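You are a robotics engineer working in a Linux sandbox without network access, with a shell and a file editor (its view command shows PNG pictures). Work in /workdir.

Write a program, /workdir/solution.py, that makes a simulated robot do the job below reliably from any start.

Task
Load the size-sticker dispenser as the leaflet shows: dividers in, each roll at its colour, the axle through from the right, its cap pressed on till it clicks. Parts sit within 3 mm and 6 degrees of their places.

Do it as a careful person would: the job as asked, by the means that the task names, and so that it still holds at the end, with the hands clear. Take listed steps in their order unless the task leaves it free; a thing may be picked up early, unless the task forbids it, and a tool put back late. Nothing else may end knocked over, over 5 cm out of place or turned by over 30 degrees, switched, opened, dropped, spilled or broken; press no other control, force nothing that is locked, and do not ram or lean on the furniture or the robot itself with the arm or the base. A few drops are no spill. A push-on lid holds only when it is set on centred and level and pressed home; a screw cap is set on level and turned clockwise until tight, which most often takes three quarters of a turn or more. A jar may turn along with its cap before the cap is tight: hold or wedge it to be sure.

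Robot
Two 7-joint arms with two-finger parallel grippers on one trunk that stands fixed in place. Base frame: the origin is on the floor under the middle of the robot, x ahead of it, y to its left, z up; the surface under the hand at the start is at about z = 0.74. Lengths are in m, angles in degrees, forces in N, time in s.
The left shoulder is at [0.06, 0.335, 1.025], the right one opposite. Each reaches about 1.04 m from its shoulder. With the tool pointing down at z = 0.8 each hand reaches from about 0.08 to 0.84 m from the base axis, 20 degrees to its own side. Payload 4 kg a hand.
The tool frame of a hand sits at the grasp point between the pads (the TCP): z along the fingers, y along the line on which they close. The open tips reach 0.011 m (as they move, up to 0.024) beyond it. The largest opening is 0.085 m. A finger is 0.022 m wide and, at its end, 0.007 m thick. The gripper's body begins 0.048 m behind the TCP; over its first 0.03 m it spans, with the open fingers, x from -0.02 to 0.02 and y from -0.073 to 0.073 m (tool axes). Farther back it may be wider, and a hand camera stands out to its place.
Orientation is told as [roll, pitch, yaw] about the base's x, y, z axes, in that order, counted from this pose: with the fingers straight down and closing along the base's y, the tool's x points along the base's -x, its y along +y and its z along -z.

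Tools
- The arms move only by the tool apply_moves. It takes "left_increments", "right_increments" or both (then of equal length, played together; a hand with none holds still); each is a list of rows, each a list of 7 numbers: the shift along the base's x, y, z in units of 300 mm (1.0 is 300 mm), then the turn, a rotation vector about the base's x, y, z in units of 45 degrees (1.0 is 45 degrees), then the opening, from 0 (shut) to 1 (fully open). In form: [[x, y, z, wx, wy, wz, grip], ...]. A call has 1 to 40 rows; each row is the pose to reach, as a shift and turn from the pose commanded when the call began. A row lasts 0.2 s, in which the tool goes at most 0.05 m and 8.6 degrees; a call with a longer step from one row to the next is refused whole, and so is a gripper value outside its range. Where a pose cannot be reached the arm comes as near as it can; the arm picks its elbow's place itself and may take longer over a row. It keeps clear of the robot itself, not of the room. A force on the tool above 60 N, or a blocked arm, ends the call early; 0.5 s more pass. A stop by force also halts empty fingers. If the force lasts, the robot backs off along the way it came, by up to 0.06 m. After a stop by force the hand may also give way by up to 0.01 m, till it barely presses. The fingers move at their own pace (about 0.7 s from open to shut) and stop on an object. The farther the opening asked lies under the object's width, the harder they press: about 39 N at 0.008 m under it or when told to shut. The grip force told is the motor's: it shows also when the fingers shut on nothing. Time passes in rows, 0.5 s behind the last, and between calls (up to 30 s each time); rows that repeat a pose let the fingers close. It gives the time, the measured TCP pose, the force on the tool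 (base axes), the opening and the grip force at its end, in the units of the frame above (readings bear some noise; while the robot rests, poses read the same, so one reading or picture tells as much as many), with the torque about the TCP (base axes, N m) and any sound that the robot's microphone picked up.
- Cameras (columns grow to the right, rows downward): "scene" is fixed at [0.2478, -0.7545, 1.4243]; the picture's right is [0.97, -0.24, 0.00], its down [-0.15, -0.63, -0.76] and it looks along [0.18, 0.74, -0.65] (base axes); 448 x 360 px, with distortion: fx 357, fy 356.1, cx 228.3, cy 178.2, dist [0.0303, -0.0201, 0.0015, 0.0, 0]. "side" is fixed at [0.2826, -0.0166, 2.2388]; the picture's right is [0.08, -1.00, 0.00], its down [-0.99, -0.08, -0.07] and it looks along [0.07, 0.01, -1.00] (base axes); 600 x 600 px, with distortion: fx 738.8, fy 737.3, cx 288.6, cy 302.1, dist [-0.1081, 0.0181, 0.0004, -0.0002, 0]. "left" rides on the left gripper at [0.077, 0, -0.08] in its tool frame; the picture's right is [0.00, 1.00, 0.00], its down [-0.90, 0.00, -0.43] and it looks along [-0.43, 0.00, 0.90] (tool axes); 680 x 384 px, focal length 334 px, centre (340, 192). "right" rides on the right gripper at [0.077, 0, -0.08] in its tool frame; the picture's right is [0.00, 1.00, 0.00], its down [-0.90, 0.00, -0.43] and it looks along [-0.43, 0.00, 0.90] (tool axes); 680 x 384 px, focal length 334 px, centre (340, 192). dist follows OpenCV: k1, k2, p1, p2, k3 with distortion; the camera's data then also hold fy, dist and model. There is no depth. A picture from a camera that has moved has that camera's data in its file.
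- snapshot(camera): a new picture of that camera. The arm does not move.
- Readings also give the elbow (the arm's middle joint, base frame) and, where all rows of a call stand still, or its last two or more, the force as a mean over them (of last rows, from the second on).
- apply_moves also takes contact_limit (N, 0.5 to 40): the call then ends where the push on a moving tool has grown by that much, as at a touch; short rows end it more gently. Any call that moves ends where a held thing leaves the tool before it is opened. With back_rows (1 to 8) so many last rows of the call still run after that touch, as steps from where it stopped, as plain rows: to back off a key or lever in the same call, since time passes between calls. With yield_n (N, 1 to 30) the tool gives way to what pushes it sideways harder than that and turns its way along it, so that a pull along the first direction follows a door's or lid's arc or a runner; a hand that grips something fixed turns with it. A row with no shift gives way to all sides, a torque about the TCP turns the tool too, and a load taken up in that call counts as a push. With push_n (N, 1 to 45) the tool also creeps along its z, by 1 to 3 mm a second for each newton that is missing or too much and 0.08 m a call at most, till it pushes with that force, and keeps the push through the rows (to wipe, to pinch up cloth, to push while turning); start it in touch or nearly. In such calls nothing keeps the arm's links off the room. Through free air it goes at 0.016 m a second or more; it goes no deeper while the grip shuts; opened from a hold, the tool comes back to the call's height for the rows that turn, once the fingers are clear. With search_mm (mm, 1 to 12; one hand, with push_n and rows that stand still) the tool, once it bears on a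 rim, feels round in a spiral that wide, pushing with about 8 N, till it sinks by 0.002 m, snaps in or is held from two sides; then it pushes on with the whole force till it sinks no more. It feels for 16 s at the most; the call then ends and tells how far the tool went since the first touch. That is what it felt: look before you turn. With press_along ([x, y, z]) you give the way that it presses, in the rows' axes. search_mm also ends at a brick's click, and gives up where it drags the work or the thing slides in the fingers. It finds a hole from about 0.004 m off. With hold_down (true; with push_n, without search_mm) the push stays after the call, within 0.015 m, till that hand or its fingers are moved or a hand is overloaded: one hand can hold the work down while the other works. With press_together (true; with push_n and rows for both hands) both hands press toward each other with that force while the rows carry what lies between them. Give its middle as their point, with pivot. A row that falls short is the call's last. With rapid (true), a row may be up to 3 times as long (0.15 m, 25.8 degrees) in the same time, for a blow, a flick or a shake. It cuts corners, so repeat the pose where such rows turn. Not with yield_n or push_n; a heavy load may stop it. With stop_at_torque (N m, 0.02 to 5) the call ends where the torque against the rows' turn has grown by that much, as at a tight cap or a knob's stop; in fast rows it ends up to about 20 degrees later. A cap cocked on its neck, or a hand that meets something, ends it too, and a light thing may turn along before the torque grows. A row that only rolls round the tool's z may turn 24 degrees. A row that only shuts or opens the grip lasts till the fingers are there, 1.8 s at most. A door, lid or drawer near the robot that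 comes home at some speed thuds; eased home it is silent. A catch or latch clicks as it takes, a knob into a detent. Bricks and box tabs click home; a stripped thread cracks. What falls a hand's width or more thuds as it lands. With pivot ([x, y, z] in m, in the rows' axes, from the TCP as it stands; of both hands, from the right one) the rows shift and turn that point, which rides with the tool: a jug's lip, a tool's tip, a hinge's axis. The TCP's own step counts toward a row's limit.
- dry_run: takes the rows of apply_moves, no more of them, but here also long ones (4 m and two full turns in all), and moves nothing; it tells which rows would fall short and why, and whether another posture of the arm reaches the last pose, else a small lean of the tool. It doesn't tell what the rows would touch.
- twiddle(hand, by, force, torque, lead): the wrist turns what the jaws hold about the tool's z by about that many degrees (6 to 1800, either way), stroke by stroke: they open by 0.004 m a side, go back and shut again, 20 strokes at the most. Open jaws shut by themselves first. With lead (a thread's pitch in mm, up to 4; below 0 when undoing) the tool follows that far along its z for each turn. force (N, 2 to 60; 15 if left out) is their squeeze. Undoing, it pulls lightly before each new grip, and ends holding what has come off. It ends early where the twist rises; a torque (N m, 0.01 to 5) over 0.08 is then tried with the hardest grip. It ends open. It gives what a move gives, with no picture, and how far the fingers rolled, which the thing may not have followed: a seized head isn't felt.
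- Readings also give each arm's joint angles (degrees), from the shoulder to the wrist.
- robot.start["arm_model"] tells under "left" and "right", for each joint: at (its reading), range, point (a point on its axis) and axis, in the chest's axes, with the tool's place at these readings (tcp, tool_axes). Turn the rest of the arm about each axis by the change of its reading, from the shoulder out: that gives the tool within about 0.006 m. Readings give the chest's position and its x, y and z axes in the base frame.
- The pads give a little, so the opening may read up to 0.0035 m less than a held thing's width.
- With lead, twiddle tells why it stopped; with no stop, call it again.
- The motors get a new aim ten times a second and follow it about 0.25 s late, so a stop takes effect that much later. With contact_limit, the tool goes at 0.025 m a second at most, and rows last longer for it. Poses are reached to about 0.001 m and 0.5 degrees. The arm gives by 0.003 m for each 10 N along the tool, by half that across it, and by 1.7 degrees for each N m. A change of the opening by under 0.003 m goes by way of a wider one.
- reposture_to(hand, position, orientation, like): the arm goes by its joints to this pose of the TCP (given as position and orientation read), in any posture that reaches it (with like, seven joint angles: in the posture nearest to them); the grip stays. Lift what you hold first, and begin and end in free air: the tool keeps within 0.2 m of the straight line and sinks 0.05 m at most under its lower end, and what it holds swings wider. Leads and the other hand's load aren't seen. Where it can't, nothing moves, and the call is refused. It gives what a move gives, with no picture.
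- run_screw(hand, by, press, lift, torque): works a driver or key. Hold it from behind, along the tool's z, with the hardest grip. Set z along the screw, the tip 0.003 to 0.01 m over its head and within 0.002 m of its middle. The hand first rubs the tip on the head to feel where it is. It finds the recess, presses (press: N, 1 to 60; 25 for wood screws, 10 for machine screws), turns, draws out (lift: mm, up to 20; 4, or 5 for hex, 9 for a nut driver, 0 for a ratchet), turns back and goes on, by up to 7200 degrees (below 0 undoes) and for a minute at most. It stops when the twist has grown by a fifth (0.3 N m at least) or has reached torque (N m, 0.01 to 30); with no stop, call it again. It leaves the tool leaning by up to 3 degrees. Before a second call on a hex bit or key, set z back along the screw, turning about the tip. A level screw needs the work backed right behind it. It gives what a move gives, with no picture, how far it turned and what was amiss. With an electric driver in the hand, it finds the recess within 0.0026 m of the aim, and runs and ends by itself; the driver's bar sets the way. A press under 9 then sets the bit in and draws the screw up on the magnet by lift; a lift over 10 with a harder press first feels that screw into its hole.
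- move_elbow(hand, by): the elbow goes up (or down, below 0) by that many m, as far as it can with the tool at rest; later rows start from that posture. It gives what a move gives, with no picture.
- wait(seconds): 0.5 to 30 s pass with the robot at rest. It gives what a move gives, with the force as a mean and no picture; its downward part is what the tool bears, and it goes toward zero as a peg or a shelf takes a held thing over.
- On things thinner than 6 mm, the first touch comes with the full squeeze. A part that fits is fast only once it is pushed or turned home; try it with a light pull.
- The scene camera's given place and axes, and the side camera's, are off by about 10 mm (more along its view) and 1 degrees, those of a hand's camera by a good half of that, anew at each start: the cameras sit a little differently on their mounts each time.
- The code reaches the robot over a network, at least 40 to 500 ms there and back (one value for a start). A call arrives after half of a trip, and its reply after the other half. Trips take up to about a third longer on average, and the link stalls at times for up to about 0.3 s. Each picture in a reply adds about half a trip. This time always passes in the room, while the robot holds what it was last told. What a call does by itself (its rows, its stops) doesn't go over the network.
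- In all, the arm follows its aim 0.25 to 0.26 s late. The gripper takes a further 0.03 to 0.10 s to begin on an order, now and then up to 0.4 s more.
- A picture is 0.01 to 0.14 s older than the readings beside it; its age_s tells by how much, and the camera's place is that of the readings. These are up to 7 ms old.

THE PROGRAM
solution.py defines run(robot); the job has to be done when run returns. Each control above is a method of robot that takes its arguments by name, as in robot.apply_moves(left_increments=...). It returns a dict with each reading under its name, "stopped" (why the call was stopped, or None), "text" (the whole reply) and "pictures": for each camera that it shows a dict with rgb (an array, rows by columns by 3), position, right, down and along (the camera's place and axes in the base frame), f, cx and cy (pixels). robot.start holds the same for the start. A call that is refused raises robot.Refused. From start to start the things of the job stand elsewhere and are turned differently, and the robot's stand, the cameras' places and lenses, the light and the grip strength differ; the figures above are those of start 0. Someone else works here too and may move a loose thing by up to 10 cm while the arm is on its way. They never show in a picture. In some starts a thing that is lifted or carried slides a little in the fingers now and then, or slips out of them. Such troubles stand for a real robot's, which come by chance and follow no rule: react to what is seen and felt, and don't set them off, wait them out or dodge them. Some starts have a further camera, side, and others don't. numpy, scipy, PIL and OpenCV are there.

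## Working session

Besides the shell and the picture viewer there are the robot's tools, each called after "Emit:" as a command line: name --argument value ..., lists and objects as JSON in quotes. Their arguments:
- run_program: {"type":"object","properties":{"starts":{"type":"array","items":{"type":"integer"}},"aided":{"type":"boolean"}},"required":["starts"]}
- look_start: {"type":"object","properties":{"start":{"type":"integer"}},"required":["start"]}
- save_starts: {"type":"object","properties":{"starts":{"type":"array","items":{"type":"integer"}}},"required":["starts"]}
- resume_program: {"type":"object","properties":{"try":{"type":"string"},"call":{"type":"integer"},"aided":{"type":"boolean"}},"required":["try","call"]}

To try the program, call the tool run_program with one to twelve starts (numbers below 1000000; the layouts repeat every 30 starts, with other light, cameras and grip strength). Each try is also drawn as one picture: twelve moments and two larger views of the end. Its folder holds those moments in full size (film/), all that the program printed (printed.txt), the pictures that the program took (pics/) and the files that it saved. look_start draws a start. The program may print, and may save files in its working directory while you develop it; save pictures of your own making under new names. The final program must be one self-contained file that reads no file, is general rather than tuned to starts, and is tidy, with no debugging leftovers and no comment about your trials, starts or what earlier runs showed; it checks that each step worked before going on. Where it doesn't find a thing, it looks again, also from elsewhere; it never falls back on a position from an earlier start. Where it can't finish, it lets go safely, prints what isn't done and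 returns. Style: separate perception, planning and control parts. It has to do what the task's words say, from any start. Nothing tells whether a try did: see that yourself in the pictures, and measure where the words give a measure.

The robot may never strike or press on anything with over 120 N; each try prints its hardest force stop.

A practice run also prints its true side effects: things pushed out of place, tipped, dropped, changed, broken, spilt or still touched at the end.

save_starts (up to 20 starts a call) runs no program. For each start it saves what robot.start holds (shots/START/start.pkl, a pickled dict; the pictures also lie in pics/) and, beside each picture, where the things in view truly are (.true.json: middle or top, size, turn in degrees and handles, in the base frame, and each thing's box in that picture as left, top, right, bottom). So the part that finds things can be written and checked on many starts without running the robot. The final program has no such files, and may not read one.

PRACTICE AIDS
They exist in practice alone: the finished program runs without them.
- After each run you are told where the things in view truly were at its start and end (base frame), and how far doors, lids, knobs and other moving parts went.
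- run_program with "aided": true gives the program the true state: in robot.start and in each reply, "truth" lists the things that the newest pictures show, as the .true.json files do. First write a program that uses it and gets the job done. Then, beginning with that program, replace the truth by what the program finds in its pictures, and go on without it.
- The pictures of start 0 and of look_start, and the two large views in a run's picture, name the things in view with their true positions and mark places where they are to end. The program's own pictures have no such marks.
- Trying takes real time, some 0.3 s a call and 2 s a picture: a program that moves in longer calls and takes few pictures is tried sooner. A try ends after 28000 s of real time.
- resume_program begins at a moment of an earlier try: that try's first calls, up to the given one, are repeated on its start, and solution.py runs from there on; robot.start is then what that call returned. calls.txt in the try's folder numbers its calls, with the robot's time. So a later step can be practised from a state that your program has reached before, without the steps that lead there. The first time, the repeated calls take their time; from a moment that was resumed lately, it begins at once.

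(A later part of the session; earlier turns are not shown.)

```bash
cd /workdir; cat dev/p/20_perception.py
```

```text
# ----------------------------------------------------------------------------------------
# Perception
# ----------------------------------------------------------------------------------------

BOARD_RGB = np.array([0.35, 0.50, 0.46], np.float32)
HUES = {"red": 2, "orange": 29, "yellow": 50, "green": 137, "blue": 217, "purple": 269}
SHADING = {"white": 0.0, "grey": 0.85}      # share of a change in brightness that is no edge


def ramp(values, zero, one):
    return np.clip((values - zero) / (one - zero), 0, 1)


def sample(image, pixels):
    """The image's values at the pixels, and 0 outside it."""
    flat = pixels.reshape(-1, 2).astype(np.float32)
    rows = np.pad(flat, ((0, -len(flat) % 256 + 256), (0, 0))).reshape(-1, 256, 2)
    values = cv2.remap(image, rows, None, cv2.INTER_LINEAR).reshape(-1, *image.shape[2:])
    return values[:len(flat)].reshape(*pixels.shape[:-1], *image.shape[2:])


def likeness(rgb, colour):
    """From 0 to 1, how well each pixel fits a colour of the kit."""
    hue, saturation, value = cv2.split(cv2.cvtColor(rgb, cv2.COLOR_RGB2HSV))
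    if colour == "board":
        return ramp(abs(hue - 166), 20, 13) * ramp(abs(saturation - 0.33), 0.16, 0.11)
    if colour == "white":
        bluish = (rgb[..., 2] - rgb[..., 0]) / np.maximum(value, 0.01)
        neutral = np.maximum(ramp(bluish, 0.11, 0.06), ramp(value, 0.7, 0.8))
        return ramp(saturation, 0.27, 0.2) * ramp(value, 0.3, 0.42) * neutral
    if colour == "grey":
        return ramp(saturation, 0.25, 0.17)
    if colour == "vivid":
        return ramp(saturation, 0.2, 0.35) * ramp(abs(hue - 166), 10, 20) * ramp(value, 0.3, 0.4)
    off = abs((hue - HUES[colour] + 180) % 360 - 180)
    least = 0.4 if colour == "orange" else 0.22             # the wood is a pale orange
    return ramp(off, 12, 8) * ramp(saturation, least, least + 0.1) * ramp(value, 0.1, 0.2)


class Camera:
    """How a camera sits on its hand: as it is told, and the error that calibration finds."""

    def __init__(self, picture, tool):
        axes = np.column_stack([picture[name] for name in ("right", "down", "along")])
        self.told = inverse(tool) @ frame(picture["position"], Rotation.from_matrix(axes).as_matrix())
        self.set_error(np.zeros(6))

    def set_error(self, error):
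        self.error, self.mount = error, self.told @ frame(error[:3], turn(error[3:]))


class View:
    """A picture of a hand's camera, white-balanced on the board."""

    def __init__(self, picture, camera, tool, opening):
        self.camera, self.tool, self.likenesses = camera, tool, {}
        self.focal = picture["f"]
        self.principal = np.array([picture["cx"], picture["cy"]]) - 0.5
        rgb = cv2.GaussianBlur(picture["rgb"].astype(np.float32) / 255, (0, 0), 0.6)
        hue, saturation, value = cv2.split(cv2.cvtColor(rgb, cv2.COLOR_RGB2HSV))
        greenish = (abs(hue - 160) < 35) & (saturation > 0.15) & (value > 0.15)
        self.rgb = rgb * (BOARD_RGB / np.median(rgb[greenish], axis=0) if greenish.any() else 1)
        self.unblocked = 1 - self.silhouette([Thing(fingers(round(opening, 3)), tool)], grow=4)

    @property
    def pose(self):
        return self.tool @ self.camera.mount

    @property
    def eye(self):
        return self.pose[:3, 3]

    def project(self, points):
        local = place(inverse(self.pose), points)
        return self.principal + self.focal * local[..., :2] / np.maximum(local[..., 2:], 5 * MM)

    def on_level(self, pixels, height):
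        """Where the pixels' rays meet that height."""
        rays = np.c_[(pixels - self.principal) / self.focal, np.ones(len(pixels))] @ self.pose[:3, :3].T
        return self.eye + rays * ((height - self.eye[2]) / np.minimum(rays[:, 2], -0.05))[:, None]

    def shows(self, points):
        return sample(self.unblocked, self.project(points)) > 0.99

    def silhouette(self, things, grow=0):
        mask = np.zeros(self.rgb.shape[:2], np.uint8)
        for thing in things:
            for prism in thing.shape.prisms:
                pixels = self.project(place(thing.pose, prism.corners))
                cv2.fillConvexPoly(mask, cv2.convexHull(np.round(pixels).astype(np.int32)), 1)
        return cv2.dilate(mask, np.ones((2 * grow + 1,) * 2, np.uint8)).astype(np.float32)

    def likeness(self, colour):
        if colour not in self.likenesses:
            self.likenesses[colour] = likeness(self.rgb, colour)
        return self.likenesses[colour]

    def outline(self, thing, others):
        """Indices of the thing's edge points that show in this picture."""
        shape = thing.shape
        faces = shape.faces_seen(place(inverse(thing.pose), self.eye))
        index = np.flatnonzero(faces >= 1 if shape.creased else faces == 1)
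        index = index[self.shows(place(thing.pose, shape.points[index]))]
        return index[~hidden(place(thing.pose, shape.points[index]), self.eye, others)]

    def edges(self, thing, index, reach):
        """The picture's strongest edge within reach (px) of each of those edge points.

        Gives the pixels, the normals, which point into the thing, and whether one was found.
        """
        shape = thing.shape
        pixels, ahead, middles = (self.project(place(thing.pose, points[index])) for points in
                                  (shape.points, shape.points + shape.spans, shape.middles))
        along = unit(ahead - pixels)
        normals = along[:, ::-1] * (1, -1)
        normals *= np.where(((middles - pixels) * normals).sum(axis=1) < 0, -1, 1)[:, None]
        steps = np.arange(-reach - 1, reach + 1.01, 0.5)
        line = pixels[:, None] + steps[:, None] * normals[:, None]
        profile = sum(sample(self.rgb, line + side * along[:, None]) for side in (-1, 0, 1)) / 3
        profile -= SHADING.get(thing.colour, 0.4) * profile.mean(axis=2, keepdims=True)
        slope, steps = norm(profile[:, 2:] - profile[:, :-2], axis=2), steps[1:-1]
        inside, outside = (sample(self.likeness(thing.colour), line[:, 1:-1] + side * normals[:, None])
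                           for side in (1.5, -1.5))
        odds = (0.1 + inside * (1 - 0.7 * outside)) * np.exp(-0.5 * (steps / reach) ** 2)
        best = np.argmax(np.sqrt(slope) * odds, axis=1)
        for _ in range(2):
            best = np.clip(best, 1, len(steps) - 2)
            best += np.argmax([slope[np.arange(len(best)), best + side] for side in (-1, 0, 1)], axis=0) - 1
        best = np.clip(best, 1, len(steps) - 2)
        before, peak, after = (slope[np.arange(len(best)), best + side] for side in (-1, 0, 1))
        found = (peak > 0.015) & (peak > 0.97 * np.maximum(before, after))
        found &= norm(ahead - pixels, axis=1) > 1
        nudge = np.clip((before - after) / np.minimum(before - 2 * peak + after, -1e-6) / 2, -1, 1)
        return pixels + (steps[best] + nudge / 2)[:, None] * normals, normals, found


FREE = np.array([3 * MM] * 3 + [5.0] * 3)           # how far a fit may shift and turn a thing
LEVEL = FREE * (1, 1, 1, 1e-4, 1e-4, 1)
SLIDING = LEVEL * (1, 1, 1e-4, 1, 1, 1)
SURE, DOUBTFUL = 0.6, 0.4                           # support to take a fit at once, or at all
MOUNT_PLAY = np.array([5 * MM] * 3 + [0.6] * 3)


def adjust(thing, matches, freedom, cameras=()):
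    """Moves the thing, and the given cameras, till its points meet their pixels.

    Each match is a view, points in the thing's frame, their pixels and the picture
    directions along which a miss counts.
    """
    def moved(steps):
        for camera, values in zip(cameras, steps[6:].reshape(-1, 6)):
            camera.set_error(values * MOUNT_PLAY)
        change = steps[:6] * freedom
        return shifted(swung(thing.pose, change[3:], thing.centre), change[:3])

    def misses(steps):
        pose = moved(steps)
        return np.concatenate([((view.project(place(pose, points)) - pixels) * ways).sum(axis=1)
                               for view, points, pixels, ways in matches] + [0.3 * steps])

    start = np.concatenate([np.zeros(6)] + [camera.error / MOUNT_PLAY for camera in cameras])
    fit = least_squares(misses, start, loss="soft_l1", f_scale=0.3, max_nfev=25, xtol=1e-4)
    return thing.at(moved(fit.x))


def refine(thing, views, others, freedom=FREE, cameras=(), reaches=(4, 3, 2, 1.5)):
    """Fits a thing that is roughly placed to the edges in the views."""
    for reach in reaches:
        matches = []
        for view in views:
            index = view.outline(thing, others)
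            pixels, normals, found = view.edges(thing, index, reach)
            matches.append((view, thing.shape.points[index[found]], pixels[found], normals[found]))
        thing = adjust(thing, matches, freedom, cameras)
    return thing


def support(thing, views, others):
    """The share of the thing's visible outline that the views bear out, from 0 to 1."""
    met, expected = 0, 10
    for view in views:
        index = view.outline(thing, others)
        pixels, normals, found = view.edges(thing, index, 2)
        found &= norm(pixels - view.project(place(thing.pose, thing.shape.points[index])), axis=1) < 1.2
        met += (found * sample(view.likeness(thing.colour), pixels + 2 * normals)).sum()
        expected += len(index)
    return float(met / expected)


def label_spots(view, height):
    """Patches of a label's size and colour, each as its colour, pixel and place."""
    spots = []
    for colour in HUES:
        mask = (view.likeness(colour) * view.unblocked > 0.5).astype(np.uint8)
        for contour in cv2.findContours(mask, cv2.RETR_EXTERNAL, cv2.CHAIN_APPROX_NONE)[0]:
            rim = view.on_level(contour[:, 0].astype(float), height)[:, :2] / MM
            middle, sides, _ = cv2.minAreaRect(rim.astype(np.float32))
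            if 14 < min(sides) < 24 and 22 < max(sides) < 32:
                spot = np.append(np.array(middle) * MM, height)
                spots.append((colour, view.project(spot), spot))
    return spots


def find_labels(view, height, colours=None):
    """The dispenser's rough pose from its row of labels, and the spot seen for each bay.

    Without the colours' order all six labels must show; with it, three will do.
    """
    spots, best = label_spots(view, height), None
    for first, last in itertools.permutations(spots, 2):
        bays = [colours.index(spot[0]) for spot in (first, last)] if colours else [0, 5]
        gap = first[2] - last[2]
        if bays[0] >= bays[1] or gap[1] < 0 or abs(norm(gap) / PITCH / np.diff(bays) - 1) > 0.1:
            continue
        axes = upright(gap)
        pose = frame((first[2] + last[2]) / 2 - axes @ LABEL_CENTRES[bays].mean(axis=0), axes)
        seen = {bay: spot for bay, centre in enumerate(place(pose, LABEL_CENTRES)) for spot in spots
                if norm(spot[2] - centre) < 5 * MM and (not colours or spot[0] == colours[bay])}
        if len({spot[0] for spot in seen.values()}) >= (3 if colours else 6):
            best = max(best or (pose, seen), (pose, seen), key=lambda found: len(found[1]))
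    return best


def calibrate(pose, views, colours, cameras):
    """Finds the dispenser's pose together with how each camera really sits on its hand."""
    matches = []
    for view in views:
        found = find_labels(view, place(pose, LABEL_CENTRES)[0, 2], colours)
        for bay, spot in (found[1] if found else {}).items():
            matches.append((view, LABEL_CENTRES[[bay, bay]], spot[1], np.eye(2) / 3))
    labels = adjust(Thing(LABELS, pose, "vivid"), matches, LEVEL * (5, 5, 5, 1, 1, 1), cameras)
    return refine(labels, views, [Thing(WALLS, labels.pose)], LEVEL, cameras, reaches=(3, 2, 1.5, 1.5))


class Search:
    """Looks for a part of known shape and colour in any pose, by its outline in several views."""

    def __init__(self, part, views, floor, known):
        self.part, self.views, self.floor = part, views, floor
        self.middle = part.shape.corners.mean(axis=0)
        self.random = np.random.default_rng(0)
        self.evidence = [self.weigh(view, known) for view in views]

    def weigh(self, view, known):
        """For each pixel from -1 (the part is not there) over 0 (can't tell) to 1."""
        colour = self.part.colour
        evidence = (2 * view.likeness(colour) - 1) * view.unblocked
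        unexplained = evidence * (1 - view.silhouette(known, grow=1))
        if colour in HUES:
            alike = [thing for thing in known if thing.colour in (colour, "vivid")]
            return np.maximum(unexplained, evidence * (1 - view.silhouette(alike, grow=1)))
        # Pale parts can be told only against the board, not against the table.
        board = cv2.erode((view.likeness("board") > 0.8).astype(np.uint8), np.ones((5, 5), np.uint8))
        if board.any():
            cv2.fillConvexPoly(board, cv2.convexHull(cv2.findNonZero(board)), 1)
        return unexplained * board

    def likely_centres(self, count):
        """Points drawn where many views show the part's colour."""
        points = [np.zeros((0, 3))]
        blurred = [cv2.GaussianBlur(evidence, (0, 0), 1.5) for evidence in self.evidence]
        for view, evidence in zip(self.views, blurred):
            pixels = np.argwhere(evidence > 0.3)[:, ::-1]
            if len(pixels):
                heights = self.floor + self.random.exponential(0.035, 4 * count) - 5 * MM
                points.append(view.on_level(self.random.choice(pixels, 4 * count), heights))
        points = np.vstack(points)
        if not len(points):
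            return points
        votes = sum(sample(evidence, view.project(points)) for view, evidence in zip(self.views, blurred))
        odds = np.exp(votes.astype(float))
        return self.random.choice(points, count, p=odds / odds.sum())

    def scores(self, rotations, centres, blur):
        """How well each pose fills its outline with the colour and leaves it outside."""
        shape, total = self.part.shape, np.zeros(len(centres))
        origins = centres - rotations @ self.middle
        triples = np.stack([shape.points, shape.points + shape.spans, shape.middles], axis=1)
        for view, evidence in zip(self.views, self.evidence):
            evidence = cv2.GaussianBlur(evidence, (0, 0), blur)
            shown = np.flatnonzero(view.shows(centres))
            eyes = np.einsum("nij,ni->nj", rotations[shown], view.eye - origins[shown])
            which, index = np.nonzero(shape.faces_seen(eyes) == 1)
            which = shown[which]
            placed = triples[index] @ rotations[which].transpose(0, 2, 1) + origins[which, None]
            pixels, ahead, middles = view.project(placed).transpose(1, 0, 2)
            lengths, inward = norm(ahead - pixels, axis=1), middles - pixels
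            across = unit(ahead - pixels)[:, ::-1] * (1, -1)
            across *= (blur + 1) * np.sign((across * inward).sum(axis=1))[:, None]
            fit = (sample(evidence, pixels + across) - 0.6 * sample(evidence, pixels - across)
                   + 0.4 * sample(evidence, pixels + 0.4 * inward))
            total += (np.bincount(which, fit * lengths, len(centres))
                      / (np.bincount(which, lengths, len(centres)) + 1))
        return total

    def climb(self, rotations, centres, resting, effort):
        """The best poses after random steps from these, in which the worst drop out."""
        def scored(rotations, centres, blur):
            corners = self.part.shape.corners - self.middle
            lowest = self.floor - (rotations[:, 2] @ corners.T).min(axis=1)
            least, most = (0, 10 * MM) if resting else (-BOARD_THICKNESS, 0.1)
            centres[:, 2] = np.clip(centres[:, 2], lowest + least, lowest + most)
            return self.scores(rotations, centres, blur)

        scores = scored(rotations, centres, 3)
        spread = np.array([10 * MM] * 3 + [0 if resting else 20] * 2 + [20])
        for count, step in zip(np.geomspace(5 * effort, 3, effort).astype(int), np.geomspace(1, 0.06, effort)):
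            keep, tries = np.argsort(-scores)[:count], 25 * effort // count + 1
            sizes = step * self.random.uniform(0.2, 1.3, (count, tries, 1)) * (np.arange(tries) > 0)[:, None]
            moves = (self.random.normal(size=(count, tries, 6)) * sizes * spread).reshape(-1, 6)
            rotations = turn(moves[:, 3:]) @ np.repeat(rotations[keep], tries, axis=0)
            centres = np.repeat(centres[keep], tries, axis=0) + moves[:, :3]
            scores = scored(rotations, centres, 0.7 + 2.3 * step).reshape(count, tries)
            best = np.arange(count) * tries + scores.argmax(axis=1)
            rotations, centres, scores = rotations[best], centres[best], scores.max(axis=1)
        return [self.part.at(frame(centre - rotation @ self.middle, rotation))
                for rotation, centre in zip(rotations, centres)]

    def resting(self, tipped):
        """Candidates on the board or a holder, standing as in the dispenser or tipped flat."""
        centres = self.likely_centres(1000)
        if not len(centres):
            return []
        rotations = turn(Z * self.random.uniform(0, 360, (len(centres), 1))) @ turn(90 * tipped * X)
        return self.climb(rotations, centres, resting=True, effort=12)

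    def tumbled(self):
        """Candidates that lean on something or lie on top of it."""
        centres = self.likely_centres(4000)
        if not len(centres):
            return []
        rotations = Rotation.random(len(centres), random_state=self.random).as_matrix()
        return self.climb(rotations, centres, resting=False, effort=26)


def bore_sign(cap, views):
    """Above 0 if the bore shows at the cap's -y end or a closed face at the other; 0 if neither."""
    around = np.radians(np.arange(0, 360, 45))
    ring = np.c_[np.cos(around), 0 * around, np.sin(around)]
    total = 0.0
    for view, end in itertools.product(views, (-1, 1)):
        middle = end * 10 * MM * Y
        facing = unit(place(inverse(cap.pose), view.eye) - middle)[1] * end
        inner, outer = (place(cap.pose, middle + radius * ring) for radius in (2 * MM, 7.5 * MM))
        if facing > 0.35 and view.shows(outer).all():
            dark, bright = (sample(view.rgb, view.project(points))[:, 0].mean() for points in (inner, outer))
            total += end * np.clip(dark / bright - 0.85, -0.15, 0.15)
    return total


def find_held(part, views, others):
    """A part in the fingers as the views show it, or None; it may have slid down."""
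    fits = [refine(part.at(shifted(part.pose, -slide * Z)), views, others, reaches=(5, 3, 2, 1.5))
            for slide in np.arange(0, 13, 3) * MM]
    values = [support(fit, views, others) for fit in fits]
    return fits[np.argmax(values)] if max(values) > DOUBTFUL else None


class Bench:
    """What is known of the dispenser, the parts and the board."""

    GRID = np.moveaxis(np.mgrid[0.1:0.9:0.004, -0.9:0.7:0.004], 0, -1)

    def __init__(self, labels, colours):
        self.labels, self.colours = labels, colours
        self.floor = labels.pose[2, 3] - AXLE_HEIGHT
        self.kit = {f"{colour} roll": Thing(ROLL, None, colour) for colour in colours}
        self.kit |= {f"divider {i + 1}": Thing(DIVIDER, None, "white") for i in range(len(SLOTS))}
        self.kit |= {"axle": Thing(AXLE, None, "grey"), "cap": Thing(CAP, None, "red")}
        self.parts = {}                 # those of the kit whose pose is known
        self.holders = {}
        self.board = self.bare = None

    @property
    def dispenser(self):
        return Thing(DISPENSER, self.labels.pose)

    def along_axle(self, y):
        return self.labels.pose @ frame(y * Y)

    def seats(self, part):
        """The poses in the dispenser at which the part may end."""
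        if part.shape is ROLL:
            return [self.along_axle(BAYS[self.colours.index(part.colour)])]
        return [self.along_axle(y) for y in {DIVIDER: SLOTS, AXLE: [-HALF_SPAN], CAP: [CAP_SEAT]}[part.shape]]

    @staticmethod
    def sits_at(part, seat):
        local = inverse(seat) @ part.pose
        axis = abs(local[1, 1]) if part.shape in (DIVIDER, ROLL) else local[1, 1]
        level = min(axis, local[2, 2]) if part.shape is DIVIDER else axis
        return norm(local[:3, 3]) < 2.8 * MM and level > np.cos(np.radians(5.5))

    def is_seated(self, name):
        part = self.parts.get(name)
        return part is not None and any(self.sits_at(part, seat) for seat in self.seats(part))

    def free_seats(self, name):
        """The part's seats that no other part is in the way of, the farthest first."""
        part = self.parts[name]
        others = [other for key, other in self.parts.items() if key != name and not self.is_seated(key)]
        taken = [other for key, other in self.parts.items() if key != name and other.shape is part.shape]
        seats = [seat for seat in self.seats(part) if gap([part.at(seat)], others, 0) > -2 * MM
                 and not any(self.sits_at(other, seat) for other in taken)]
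        return sorted(seats, key=lambda seat: -distance(seat, part.pose))

    def things(self, but=None):
        """Everything known that stands on the board."""
        return [self.dispenser, *self.holders.values(),
                *(part for name, part in self.parts.items() if name != but)]

    def ground(self):
        """The table, the board and the leaflet's stand, which begins behind all parts."""
        table = Thing(SLAB, frame((self.floor - BOARD_THICKNESS) * Z))
        if self.board is None:
            return [table]
        stand = Thing(LEAFLET_STAND, self.board.pose @ frame(self.board.shape.corners.max(axis=0) * X))
        while gap([stand], self.parts.values(), MM) < 0:
            stand = stand.at(shifted(stand.pose, 4 * MM * X))
        return [table, self.board, stand]

    def map_board(self, views):
        """Finds the board's outline and how far each point on it is from anything not bare."""
        points = np.insert(self.GRID, 2, self.floor, axis=2)
        votes = sum(sample(view.likeness("board") * view.unblocked, view.project(points)) for view in views)
        bare = cv2.morphologyEx((votes > 0.7).astype(np.uint8), cv2.MORPH_OPEN, np.ones((3, 3), np.uint8))
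        self.bare = cv2.distanceTransform(bare, cv2.DIST_L2, 3) * 4 * MM
        contours = cv2.findContours(bare, cv2.RETR_EXTERNAL, cv2.CHAIN_APPROX_SIMPLE)[0]
        rim = self.GRID[tuple(max(contours, key=cv2.contourArea)[:, 0, ::-1].T)]
        middle, sides, yaw = cv2.minAreaRect((rim / MM).astype(np.float32))
        quarters = round(yaw / 90)
        depth, width = np.roll(sides, quarters) / 2 + 2
        shape = Shape(Prism.box((-depth, depth), (-width, width), (-BOARD_THICKNESS / MM, 0)), spacing=1)
        self.board = Thing(shape, frame([*np.array(middle) * MM, self.floor], turn((yaw - 90 * quarters) * Z)))

    def level_at(self, point):
        """The height of the board or, beside it, of the table."""
        beside = self.board.shape.prisms[0].heights(place(inverse(self.board.pose), [*point[:2], self.floor]))
        return self.floor - BOARD_THICKNESS * (beside.max() > 10 * MM)

    def room(self, points):
        """How far the bare board reaches round each of these points."""
        return sample(self.bare, (points[..., 1::-1] - self.GRID[0, 0, ::-1]) / (4 * MM))

    def track_dispenser(self, views, slack, covers=()):
        """Follows the loose dispenser and what sits in it, if it has moved by more than slack.

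        Tells whether it showed at all.
        """
        seated = {name: part for name, part in self.parts.items() if self.is_seated(name)}
        covers = [*covers, *(part for name, part in self.parts.items() if name not in seated)]
        rough = [found[0] for view in views if (found := find_labels(view, self.labels.centre[2], self.colours))]
        for pose in [self.labels.pose] + rough:
            others = covers + [Thing(WALLS, pose)] + carried(seated.values(), pose @ inverse(self.labels.pose))
            labels = refine(self.labels.at(pose), views, others, SLIDING)
            if support(labels, views, others) > SURE:
                if abs(labels.bounds - self.labels.bounds).max() > slack:
                    self.parts.update(zip(seated, carried(seated.values(), labels.pose @ inverse(self.labels.pose))))
                    self.labels = labels
                return True
        return False

    def locate(self, name, views):
        """Finds a part in the views, first where it was; one that does not show counts as lost."""
        last, kind = self.parts.pop(name, None), self.kit[name]
        known, covers = list(self.parts.values()), self.things()
        alike = self.dispenser if kind.shape is AXLE else self.labels
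        search = functools.cache(lambda: Search(kind, views, self.floor, known + [alike]))
        stages = [lambda: [last] if last else [],
                  lambda: [kind.at(seat) for seat in self.seats(kind)],
                  lambda: search().resting(False) + ([] if kind.shape is AXLE else search().resting(True)),
                  lambda: search().tumbled()]
        best = DOUBTFUL
        for stage in stages:
            for candidate in stage():
                fit = refine(candidate, views, covers)
                value = support(fit, views, covers)
                if value > best and self.is_possible(fit, known):
                    self.parts[name], best = fit, value
            if best > SURE:
                break
        return best

    def note_holder(self, name):
        """Takes it that the part lies in its holder."""
        pose = self.parts[name].pose
        below = frame([*pose[:2, 3], self.floor], upright(pose[:3, 1] * (1, 1, 0)))
        self.holders[name] = Thing(HOLDERS[self.kit[name].shape], below)

    def is_possible(self, part, known):
        """No part lies within another, but for the axle."""
        solid = [other for other in known if AXLE not in (other.shape, part.shape)]
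        return gap([part], solid, 0) > -3 * MM and part.bottom > self.floor - BOARD_THICKNESS - 4 * MM
```

```bash
cd /workdir; cat dev/p/30_planning.py
```

```text
# ----------------------------------------------------------------------------------------
# Planning
# ----------------------------------------------------------------------------------------

def posture(side, tool):
    """Joint angles for a tool pose, with the elbow right over the line from shoulder to wrist."""
    reach = tool[:3, 3] - WRIST_LENGTH * tool[:3, 2] - SHOULDERS[side]
    heading = np.arctan2(reach[1], reach[0])
    cosine = (reach @ reach - UPPER_ARM ** 2 - FOREARM ** 2) / (2 * UPPER_ARM * FOREARM)
    bend = np.arccos(np.clip(cosine, -1, 1))
    pitch = (np.arccos(unit(reach)[2])
             - np.arctan2(FOREARM * np.sin(bend), UPPER_ARM + FOREARM * np.cos(bend)))
    forearm = Rotation.from_euler("ZY", [heading, pitch + bend]).as_matrix()
    wrist = forearm.T @ tool[:3, :3] * (-1, -1, 1)
    mirror = 1 if side == "left" else -1
    return np.degrees([-mirror * heading, pitch, 0, bend, mirror * np.arctan2(wrist[1, 2], wrist[0, 2]),
                       np.arccos(np.clip(wrist[2, 2], -1, 1)),
                       mirror * np.arctan2(wrist[2, 1], -wrist[2, 0])])


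def strain(side, tool):
    """Near 0 for an easy posture, and 1 or more where the arm should not go."""
    low = np.array([-110, -40, -90, 18, -100, 10, -160])
    high = np.array([110, 110, 90, 143, 100, 112, 160])
    return float((((2 * posture(side, tool) - low - high) / (high - low)) ** 2).max())


def lean_of(tool):
    return angle(tool[:3, 2], -Z)


def between(side, start, end, step, turn_step=8.0):
    """Tool poses after start up to end; the tool turns the way round that its last joint can."""
    (yaw, lean), (end_yaw, end_lean) = yaw_and_lean(start), yaw_and_lean(end)
    change = posture(side, end) - posture(side, start)
    expected = (change[0] + change[6]) * (1 if side == "right" else -1)
    turned = end_yaw - yaw + 360 * np.round((expected - end_yaw + yaw) / 360)
    count = int(max(distance(start, end) / step, (abs(turned) + norm(end_lean - lean)) / turn_step)) + 1
    return [frame(start[:3, 3] + share * (end[:3, 3] - start[:3, 3]),
                  attitude(yaw + share * turned, lean + share * (end_lean - lean)))
            for share in np.arange(1, count + 1) / count]


def route(side, load, start, end, obstacles, margin=12 * MM):
    """Tool poses up from start, across no higher than the load needs, and down to end; or None."""
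    poses = [start] + between(side, start, end, 15 * MM, turn_step=5)
    levels = min(start[2, 3], end[2, 3]) + np.arange(0, 0.3, 0.012)

    def at_level(pose, level):
        return shifted(pose, (level - pose[2, 3]) * Z)

    heights = [next((level for level in levels
                     if gap(carried(load, at_level(pose, level)), obstacles, margin) >= margin), None)
               for pose in poses]
    if None in heights:
        return None
    heights[0], heights[-1] = max(heights[0], start[2, 3]), max(heights[-1], end[2, 3])
    heights = np.minimum(np.maximum.accumulate(heights), np.maximum.accumulate(heights[::-1])[::-1])
    heights = np.maximum(np.r_[heights[0], heights[:-1]], np.r_[heights[1:], heights[-1]]).clip(heights)
    path = [at_level(pose, level) for pose, level in zip(poses, heights)]
    if max(strain(side, pose) for pose in path) > max(1.2, strain(side, start) + 0.1):
        return None
    bends = np.flatnonzero(np.r_[True, abs(np.diff(heights, 2)) > 1e-6, True])
    return [path[i] for i in bends] + [end]


def viewpoint(side, target, offset, yaw, swing, obstacles):
    """A tool pose at that offset from the target, swung about it as the arm's reach demands."""
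    wanted = swung(frame(target + offset, attitude(yaw)), swing * Y, target)
    outward = unit(np.cross(Z, target - SHOULDERS[side]))
    changes = itertools.product((0, 0.03, 0.06, 0.09), range(-45, 46, 5))
    for rise, lean in sorted(changes, key=lambda change: 300 * change[0] + abs(change[1])):
        tool = swung(shifted(wanted, -rise * wanted[:3, 2]), lean * outward, target)
        if strain(side, tool) < 0.95 and gap(carried(hand_parts(FULL_OPENING), tool), obstacles) > 15 * MM:
            return tool
    return None


@dataclass(frozen=True, eq=False)
class Grasp:
    tool: np.ndarray                    # in the part's frame
    width: float
    openings: tuple                     # to approach with, the widest that fits first
    cost: float


def grasps(spot, closing, width, openings, depths, leans, cost=0.0):
    """Grasps whose finger tips reach so far beyond the spot (all in mm), from either side."""
    found = []
    for (rank, depth), lean, flip in itertools.product(enumerate(depths), leans, (0, 180)):
        axes = attitude(flip + (90 if closing is X else 0), lean * closing)
        tcp = np.array(spot) * MM + axes[:, 2] * (depth * MM - finger_reach(width * MM))
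        found.append(Grasp(frame(tcp, axes), width * MM, tuple(np.array(openings) * MM), cost + 0.4 * rank))
    return found


ALL_ROUND, HALF_ROUND = range(-180, 180, 15), range(-90, 91, 15)
GRASPS = {
    DIVIDER: (grasps((0, 0, 4), Y, 4, (22, 12), (-12, -22), ALL_ROUND)
              + grasps((0, 0, 0), X, 76, (85,), (11,), ALL_ROUND, cost=1)),
    ROLL: (grasps((0, 0, 0), X, 56, (77, 65), (18, 9), HALF_ROUND)
           + grasps((0, 0, 0), Y, 25, (45, 33), (4, -10), (0,), cost=1)),
    CAP: (grasps((0, 3, 0), X, 22, (46, 30), (7, 3), HALF_ROUND)
          + grasps((0, 0, 0), Y, 20, (40, 28), (7, 2), (0,), cost=1)),
    AXLE: (grasps((0, -12, 0), X, 22, (50, 30), (13, 6), (0,))
           + grasps((0, 70, 0), X, 8, (30, 16), (6,), (0,), cost=1))}

# How a part can rest on the board, in groups from the most useful to the least.
AS_SEATED, TIPPED = [np.eye(3)], [turn(90 * X), turn(-90 * X)]
RESTS = {DIVIDER: [AS_SEATED, [turn(90 * Y), turn(-90 * Y)] + TIPPED, [turn(180 * Y)]],
         ROLL: [AS_SEATED, TIPPED], CAP: [AS_SEATED, TIPPED], AXLE: [AS_SEATED]}

# From a part's seat to where it is brought before it goes in, in the dispenser's frame.
WAY_IN = {DIVIDER: 50 * MM * Z, ROLL: 92 * MM * Z, AXLE: -(AXLE_LENGTH + 18 * MM) * Y, CAP: 35 * MM * Y}
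FITTING_SIDES = {DIVIDER: ("right", "left"), ROLL: ("right", "left"), AXLE: ("right",), CAP: ("left",)}
MOST_LEAN = 62
APPROACH = 60 * MM


def same_poses(part):
    """Poses that differ from the part's only by its symmetry."""
    if part.shape is DIVIDER:
        return [part.pose, part.pose @ frame(rotation=turn(180 * Z))]
    level = frame(part.pose[:3, 3], upright(part.pose[:3, 1]))
    return [level @ frame(rotation=turn(roll * Y)) for roll in ALL_ROUND]


def is_engaged(part, seat):
    """Whether the axle's tip is already in the dispenser, or the cap on that tip."""
    if part.shape not in (AXLE, CAP) or angle(part.pose[:3, 1], seat[:3, 1]) > 20:
        return False
    origin, way = place(inverse(seat), part.pose[:3, 3]), seat[:3, :3].T @ part.pose[:3, 1]
    on_line = norm(origin - way * origin[1] / way[1]) < 5 * MM
    return on_line and (origin[1] > -AXLE_LENGTH if part.shape is AXLE else abs(origin[1]) < 13 * MM)


def backed(tool, length):
    return shifted(tool, -length * tool[:3, 2])


def release_opening(width):
    return min(width + 10 * MM, FULL_OPENING)


def has_room(tool, opening, obstacles, margin=0.5 * MM):
    """Whether the hand can come to this pose along its fingers, or leave it that way."""
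    return all(gap(carried(hand_parts(opening), backed(tool, length)), obstacles, margin) >= margin
               for length in np.array([0, 0.1, 0.25, 0.5, 1]) * APPROACH)


@dataclass(frozen=True, eq=False)
class Pick:
    side: str
    tool: np.ndarray
    width: float
    opening: float
    held: Thing                         # in the tool's frame
    cost: float


class Planner:
    """Works out how to take one part from where it lies to its seat, or a step nearer to it."""

    def __init__(self, bench, name, failed=()):
        self.bench, self.part, self.failed = bench, bench.parts.get(name), failed
        self.obstacles = bench.ground() + bench.things(but=name)

    def picks(self, sides):
        """The grasps that have room and are within reach, the best first; sides gives their costs."""
        part, options = self.part, []
        level = self.bench.level_at(part.centre)
        for pose, grasp in itertools.product(same_poses(part), GRASPS[part.shape]):
            tool = pose @ grasp.tool
            if lean_of(tool) < MOST_LEAN:
                tips = Thing(fingers(round(grasp.width, 3)), tool).bottom
                tool = shifted(tool, max(0, level + 0.7 * MM - tips) * Z)
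                cost = grasp.cost + lean_of(tool) / 30
                cost += sum(distance(tool, other) < 10 * MM and turn_between(tool, other) < 20
                            for other in self.failed)
                later = frame(self.bench.labels.pose[:3, 3], tool[:3, :3])
                for side, extra in sides.items():
                    effort = max(strain(side, tool), strain(side, backed(tool, APPROACH)))
                    if effort < 1:
                        total = cost + extra + (effort + min(strain(side, later), 1)) / 2
                        options.append((total, side, tool, pose, grasp))
        for cost, side, tool, pose, grasp in sorted(options, key=lambda option: option[0]):
            if gap(carried(hand_parts(grasp.width), tool), self.obstacles, MM) > 0.3 * MM:
                for opening in grasp.openings:
                    if has_room(tool, opening, self.obstacles + [part]):
                        yield Pick(side, tool, grasp.width, opening, part.at(inverse(tool) @ pose), cost)
                        break

    def has_route(self, pick, end):
        load = hand_parts(pick.width) + [pick.held]
        return strain(pick.side, end) < 1 and route(pick.side, load, pick.tool, end, self.obstacles) is not None

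    def to_seat(self, pick, seat):
        """The part's pose in the seat and how far above it the fingers must let go, or None."""
        shape = pick.held.shape
        if pick.side not in FITTING_SIDES[shape]:
            return None
        way_in = seat[:3, :3] @ WAY_IN[shape]
        upright_only = shape in (AXLE, CAP)
        goals = [seat] + ([] if upright_only else [seat @ frame(rotation=turn(180 * Z))])
        for goal in sorted(goals, key=lambda goal: turn_between(goal, pick.tool @ pick.held.pose)):
            tool = goal @ inverse(pick.held.pose)
            if lean_of(tool) > (5 if upright_only else 35) or strain(pick.side, tool) > 1:
                continue
            for drop in np.array((0, 3, 6, 9) if shape is ROLL else (0,)) * MM:
                if all(has_room(shifted(tool, drop * Z), opening, self.obstacles)
                       for opening in (pick.width, release_opening(pick.width))):
                    if is_engaged(self.part, seat) or self.has_route(pick, shifted(tool, way_in)):
                        return goal, drop
                    break
        return None

    def to_board(self, pick, rests):
        """A pose in which to set the part down on the bare board, or None."""
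        held, bench = pick.held, self.bench
        spots = bench.GRID[::4, ::4][bench.bare[::4, ::4] > 25 * MM]
        yaws = np.arange(-180, 180, 30)
        for rest in rests:
            if angle(rest @ held.pose[2, :3], -Z) > MOST_LEAN:
                continue
            resting = held.at(frame(rotation=rest))
            lying = shifted(resting.pose, -resting.centre * (1, 1, 0) - resting.bottom * Z)
            options = []
            for yaw in yaws:
                turned = frame(bench.floor * Z, turn(yaw * Z)) @ lying
                footprint = place(turned, held.shape.points[::3])[:, :2]
                room = bench.room(spots[:, None] + footprint).min(axis=1)
                costs = (norm(spots - pick.tool[:2, 3], axis=1) + norm(spots - bench.labels.pose[:2, 3], axis=1)
                         - 8 * room.clip(0, 40 * MM) + turn_between(turned, pick.tool @ held.pose) / 1500)
                options += [(cost, shifted(turned, [*spot, 0]))
                            for cost, spot in zip(costs[room > 12 * MM], spots[room > 12 * MM])]
            for _, goal in sorted(options, key=lambda option: option[0]):
                tool = goal @ inverse(held.pose)
                handy = min(strain(side, frame(tool[:3, 3], attitude(180))) for side in FITTING_SIDES[held.shape])
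                if (max(handy, strain(pick.side, tool), strain(pick.side, backed(tool, APPROACH))) < 0.9
                        and gap([held.at(goal)], bench.things(), 15 * MM) >= 15 * MM
                        and has_room(tool, release_opening(pick.width), self.obstacles, margin=0.1 * MM)
                        and self.has_route(pick, tool)):
                    return goal
        return None

    def plan(self, seats, sides):
        """A pick, the part's next pose and the drop into its seat, which is None on the board."""
        picks = []
        for pick in self.picks(sides):
            picks.append(pick)
            for seat in seats:
                if fitting := self.to_seat(pick, seat):
                    return pick, *fitting
        for rests, pick in itertools.product(RESTS[self.part.shape], picks):
            if (goal := self.to_board(pick, rests)) is not None:
                return pick, goal, None
        return None
```

```bash
cd /workdir; cat dev/p/40_control.py
```

```text
# ----------------------------------------------------------------------------------------
# Control
# ----------------------------------------------------------------------------------------

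TRAVEL, CARRY, NEAR, FINE, CREEP = np.array([45, 22, 5, 1.5, 0.8]) * MM        # length of a row


class Setback(Exception):
    """A step did not go as planned; the job looks again and may try once more."""


class Robot:
    """The robot's controls, its two hands and its newest readings."""

    def __init__(self, controls):
        self.controls = controls
        self.readings = controls.start
        self.hands = {side: Hand(self, side) for side in SHOULDERS}

    def call(self, control, **arguments):
        try:
            return getattr(self.controls, control)(**arguments)
        except self.controls.Refused as reason:
            raise Setback(f"the robot refused {control}: {reason}") from None

    def play(self, rows, **options):
        """Plays rows of tool poses, given for each hand that is to move. Tells why it stopped."""
        for hand, poses in rows.items():
            options[hand.side + "_increments"] = hand.increments(poses)
        self.readings = self.call("apply_moves", **options)
        for hand, poses in rows.items():
            hand.aim = poses[-1]
        return self.readings["stopped"]

    def heard_click(self):
        return bool(re.search("snap|click", str(self.readings.get("heard"))))


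class Hand:
    """One arm with its gripper and camera.

    Rows count from the pose last commanded, which the robot does not tell, so the hand
    keeps its own estimate of it (aim) and refines that with each reading in free air.
    """

    def __init__(self, robot, side):
        self.robot, self.side = robot, side
        self.aim = self.pose
        self.opening = FULL_OPENING
        self.camera = None
        self.pick = None            # how it holds a part, if it does
        self.doubt = 1.0            # variance of the aim's position, mm^2
        self.scatter = 0.5          # variance of the tool about its aim, mm^2

    def reading(self, name):
        return np.array(self.robot.readings[f"{self.side}_{name}"])

    @property
    def pose(self):
        turned = Rotation.from_euler("xyz", self.reading("orientation"), degrees=True)
        return frame(self.reading("position"), turned.as_matrix() @ TOOL_DOWN)

    @property
    def load(self):
        """The gripper and what it holds, in the tool's frame."""
        return hand_parts(self.pick.width) + [self.pick.held] if self.pick else hand_parts(self.opening)

    def tool_for(self, pose):
        """The tool's pose that puts the held part at this one."""
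        return pose @ inverse(self.pick.held.pose)

    def picture(self):
        picture = self.robot.call("snapshot", camera=self.side)["pictures"][self.side]
        self.camera = self.camera or Camera(picture, self.pose)
        return View(picture, self.camera, self.pose, float(self.reading("grip_width")))

    def increments(self, poses):
        shifts = [(pose[:3, 3] - self.aim[:3, 3]) / 0.3 for pose in poses]
        turns = [turn_vector(pose[:3, :3] @ self.aim[:3, :3].T) / 45 for pose in poses]
        return np.c_[shifts, turns, [self.opening / FULL_OPENING] * len(poses)].tolist()

    def move(self, *stops, touch=None):
        """Goes through stops, each a pose and the row length on the way to it.

        With touch (N) it ends at a contact and then returns True.
        """
        rows = [self.aim]
        for pose, step in stops:
            rows += between(self.side, rows[-1], pose, step)
        options = {"contact_limit": touch} if touch else {}
        while len(rows) > 1:
            path = list(itertools.takewhile(lambda row: turn_between(row, rows[0]) < 165, rows[:41]))
            rows = rows[len(path) - 1:]
            stopped = self.robot.play({self: path[1:]}, **options)
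            fell_short = "out of reach" in self.robot.readings["text"] or not self.is_at(path[-1])
            self.update_aim(path, stopped, fell_short, free=not touch)
            self.check_hold(stopped)
            if stopped and touch:
                return True
            if stopped or fell_short:
                raise Setback(f"the {self.side} arm did not get there: {stopped or 'out of reach'}")
        return False

    def is_at(self, pose):
        return distance(self.pose, pose) < 10 * MM and turn_between(self.pose, pose) < 3

    def update_aim(self, path, stopped, fell_short, free):
        measured = self.pose
        if stopped and "row's line" in stopped:
            row = min(int(re.search(r"row (\d+)", stopped).group(1)), len(path) - 1)
            start = path[row - 1][:3, 3]
            way = unit(path[row][:3, 3] - start)
            self.aim = frame(start + way * (way @ (measured[:3, 3] - start)), path[row][:3, :3])
            self.doubt += 0.1
        elif stopped or fell_short:
            self.aim, self.doubt = measured, 1.0
        else:
            steps = [distance(a, b) / MM for a, b in zip(path, path[1:])]
            for step in steps:
                if step > 0.1:
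                    self.scatter = 0.55 * self.scatter + 0.45 * min(1.2, 0.04 + 0.04 * step)
            if free and sum(steps) > 2:
                self.doubt += 0.0005 * sum(steps)
                gain = self.doubt / (self.doubt + self.scatter + 0.03)
                position = (1 - gain) * self.aim[:3, 3] + gain * measured[:3, 3]
                self.aim, self.doubt = frame(position, measured[:3, :3]), self.doubt * (1 - gain)

    def is_twisted(self):
        """Whether the arm has strayed from the posture that the plans count on."""
        return abs(self.reading("joint angles") - posture(self.side, self.aim)).max() > 75

    def reposture(self, pose):
        angles = Rotation.from_matrix(pose[:3, :3] @ TOOL_DOWN).as_euler("xyz", degrees=True)
        self.robot.readings = self.robot.call(
            "reposture_to", hand=self.side, position=pose[:3, 3].tolist(), orientation=angles.tolist(),
            like=posture(self.side, pose).tolist())
        self.aim, self.doubt = self.pose, 1.0

    def set_opening(self, opening):
        self.opening, self.pick = opening, None
        self.robot.play({self: [self.aim]})

    def holds(self, width):
        return max(width / 2, width - 4 * MM) < self.reading("grip_width") < width + 1.5 * MM

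    def check_hold(self, stopped=None):
        if self.pick and ("left the tool" in (stopped or "") or not self.holds(self.pick.width)):
            self.let_go()
            raise Setback("the part left the fingers")

    def take(self, pick):
        """From where the approach begins, goes in and grips."""
        self.set_opening(pick.opening)
        self.move((backed(pick.tool, 6 * MM), NEAR), (pick.tool, FINE), touch=4)
        miss = place(inverse(pick.tool), self.pose[:3, 3])
        if norm(miss) < 2.5 * MM:
            self.set_opening(0.0)
            if self.holds(pick.width):
                self.pick = replace(pick, held=pick.held.at(shifted(pick.held.pose, -miss * (1, 0, 1))))
                return
            self.set_opening(pick.opening)
        self.back_off()
        raise Setback("the fingers did not get hold of the part")

    def let_go(self):
        self.set_opening(release_opening(self.pick.width))
        self.back_off()

    def back_off(self):
        self.move((backed(self.aim, 10 * MM), NEAR), (backed(self.aim, APPROACH), CARRY))


def set_down(hand, goal):
    """From just above the goal, lowers the held part till it touches and lets go."""
    hand.move((shifted(hand.tool_for(goal), -5 * MM * Z), FINE), touch=2)
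    hand.let_go()


def lower_in(hand, seat, drop):
    """From above its seat, feels the way in with a divider or a roll and lets go there."""
    rim, nudge = (21 * MM, 0.6 * MM) if hand.pick.held.shape is DIVIDER else (76 * MM, 1.2 * MM)
    for count in (0, 1, -1, 2, -2):
        end = shifted(hand.tool_for(seat), count * nudge * seat[:3, 1])
        hand.move((shifted(end, (rim + 14 * MM) * Z), FINE))
        hand.move((shifted(end, (rim - 3 * MM) * Z), CREEP), (shifted(end, (drop or -2 * MM) * Z), NEAR), touch=3)
        if hand.pose[2, 3] - end[2, 3] < drop + 16 * MM:
            return hand.let_go()
        hand.move((shifted(end, (rim + 14 * MM) * Z), NEAR))
    raise Setback("the part does not go into its seat")


PECKS = [radius * MM * np.array([np.sin(way), 0, -np.cos(way)])
         for radius, count in ((0.8, 6), (1.6, 12)) for way in np.arange(count) * 2 * np.pi / count]


class Push:
    """Moves the held axle or cap along the axle's line; depths count from its seat, inwards."""

    def __init__(self, hand, seat):
        self.hand, self.line = hand, seat
        self.inward = 1 if hand.pick.held.shape is AXLE else -1

    @property
    def depth(self):
        return self.inward * place(inverse(self.line), (self.hand.pose @ self.hand.pick.held.pose)[:3, 3])[1]

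    def move(self, *stops, touch=4):
        return self.hand.move(*((self.hand.tool_for(self.line @ frame(self.inward * depth * Y)), step)
                                for depth, step in stops), touch=touch)

    def find_hole(self, pivot=None, lever=None):
        """Tries all round the spot where the tip was stopped, by shifting or about a pivot."""
        line, stop = self.line, self.depth
        for peck in PECKS:
            self.move((stop - 2.5 * MM, FINE), touch=None)
            offset = line[:3, :3] @ peck
            self.line = (shifted(line, offset) if pivot is None else
                         swung(line, np.degrees(np.cross(line[:3, 1], offset) / lever), pivot))
            self.move((stop - 2.5 * MM, CREEP), touch=None)
            self.move((stop + 6 * MM, CREEP))
            if self.depth > stop + 4 * MM:
                return
        self.line = line
        raise Setback("the hole was not found")

    def run(self, stops, near_enough):
        """Goes through stops till something holds it up at a depth that is near enough."""
        for _ in range(4):
            if not self.move(*(stop for stop in stops if stop[0] > self.depth)) or self.depth > near_enough:
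                return
            tip = self.depth + AXLE_LENGTH
            if self.inward > 0 and tip > 12 * MM:
                self.find_hole(self.line[:3, 3], tip)
            else:
                self.find_hole()
        raise Setback("the part does not go all the way in")

    def withdraw(self):
        self.move((-norm(WAY_IN[self.hand.pick.held.shape]), NEAR), touch=None)


def thread_axle(hand, seat):
    """Pushes the axle through, slowly at the two end plates, and lets go."""
    push = Push(hand, seat)
    try:
        push.run([(-AXLE_LENGTH + 8 * MM, CREEP), (-24 * MM, NEAR), (8 * MM, CREEP)], near_enough=-4 * MM)
    except Setback:
        if hand.pick:
            push.withdraw()
        raise
    push.move((push.depth - MM, CREEP), touch=None)
    hand.let_go()


def press_cap(robot, seat):
    """Pushes the cap onto the axle, whose knob the right hand holds, till it clicks."""
    left, right = robot.hands["left"], robot.hands["right"]
    push = Push(left, seat)
    try:
        push.run([(-20 * MM, FINE), (0, CREEP)], near_enough=-7 * MM)
    except Setback:
        if left.pick:
            push.withdraw()
        raise
    clicked = robot.heard_click()
    starts = {left: (left.aim, -seat[:3, 1]), right: (right.aim, seat[:3, 1])}

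    def squeeze(*lengths):
        stopped = robot.play({hand: [shifted(start, length * MM * way) for length in lengths]
                              for hand, (start, way) in starts.items()})
        return stopped or max(norm(hand.reading("ft_force")) for hand in starts) > 30

    length = 0
    while not clicked and length < 24:
        length += 2
        overloaded = squeeze(length - 1, length, length)
        clicked = robot.heard_click()
        if overloaded:
            break
    squeeze(length / 2, 1, 1)
    for hand in starts:
        hand.let_go()
    if not clicked:
        raise Setback("the cap did not click")
```

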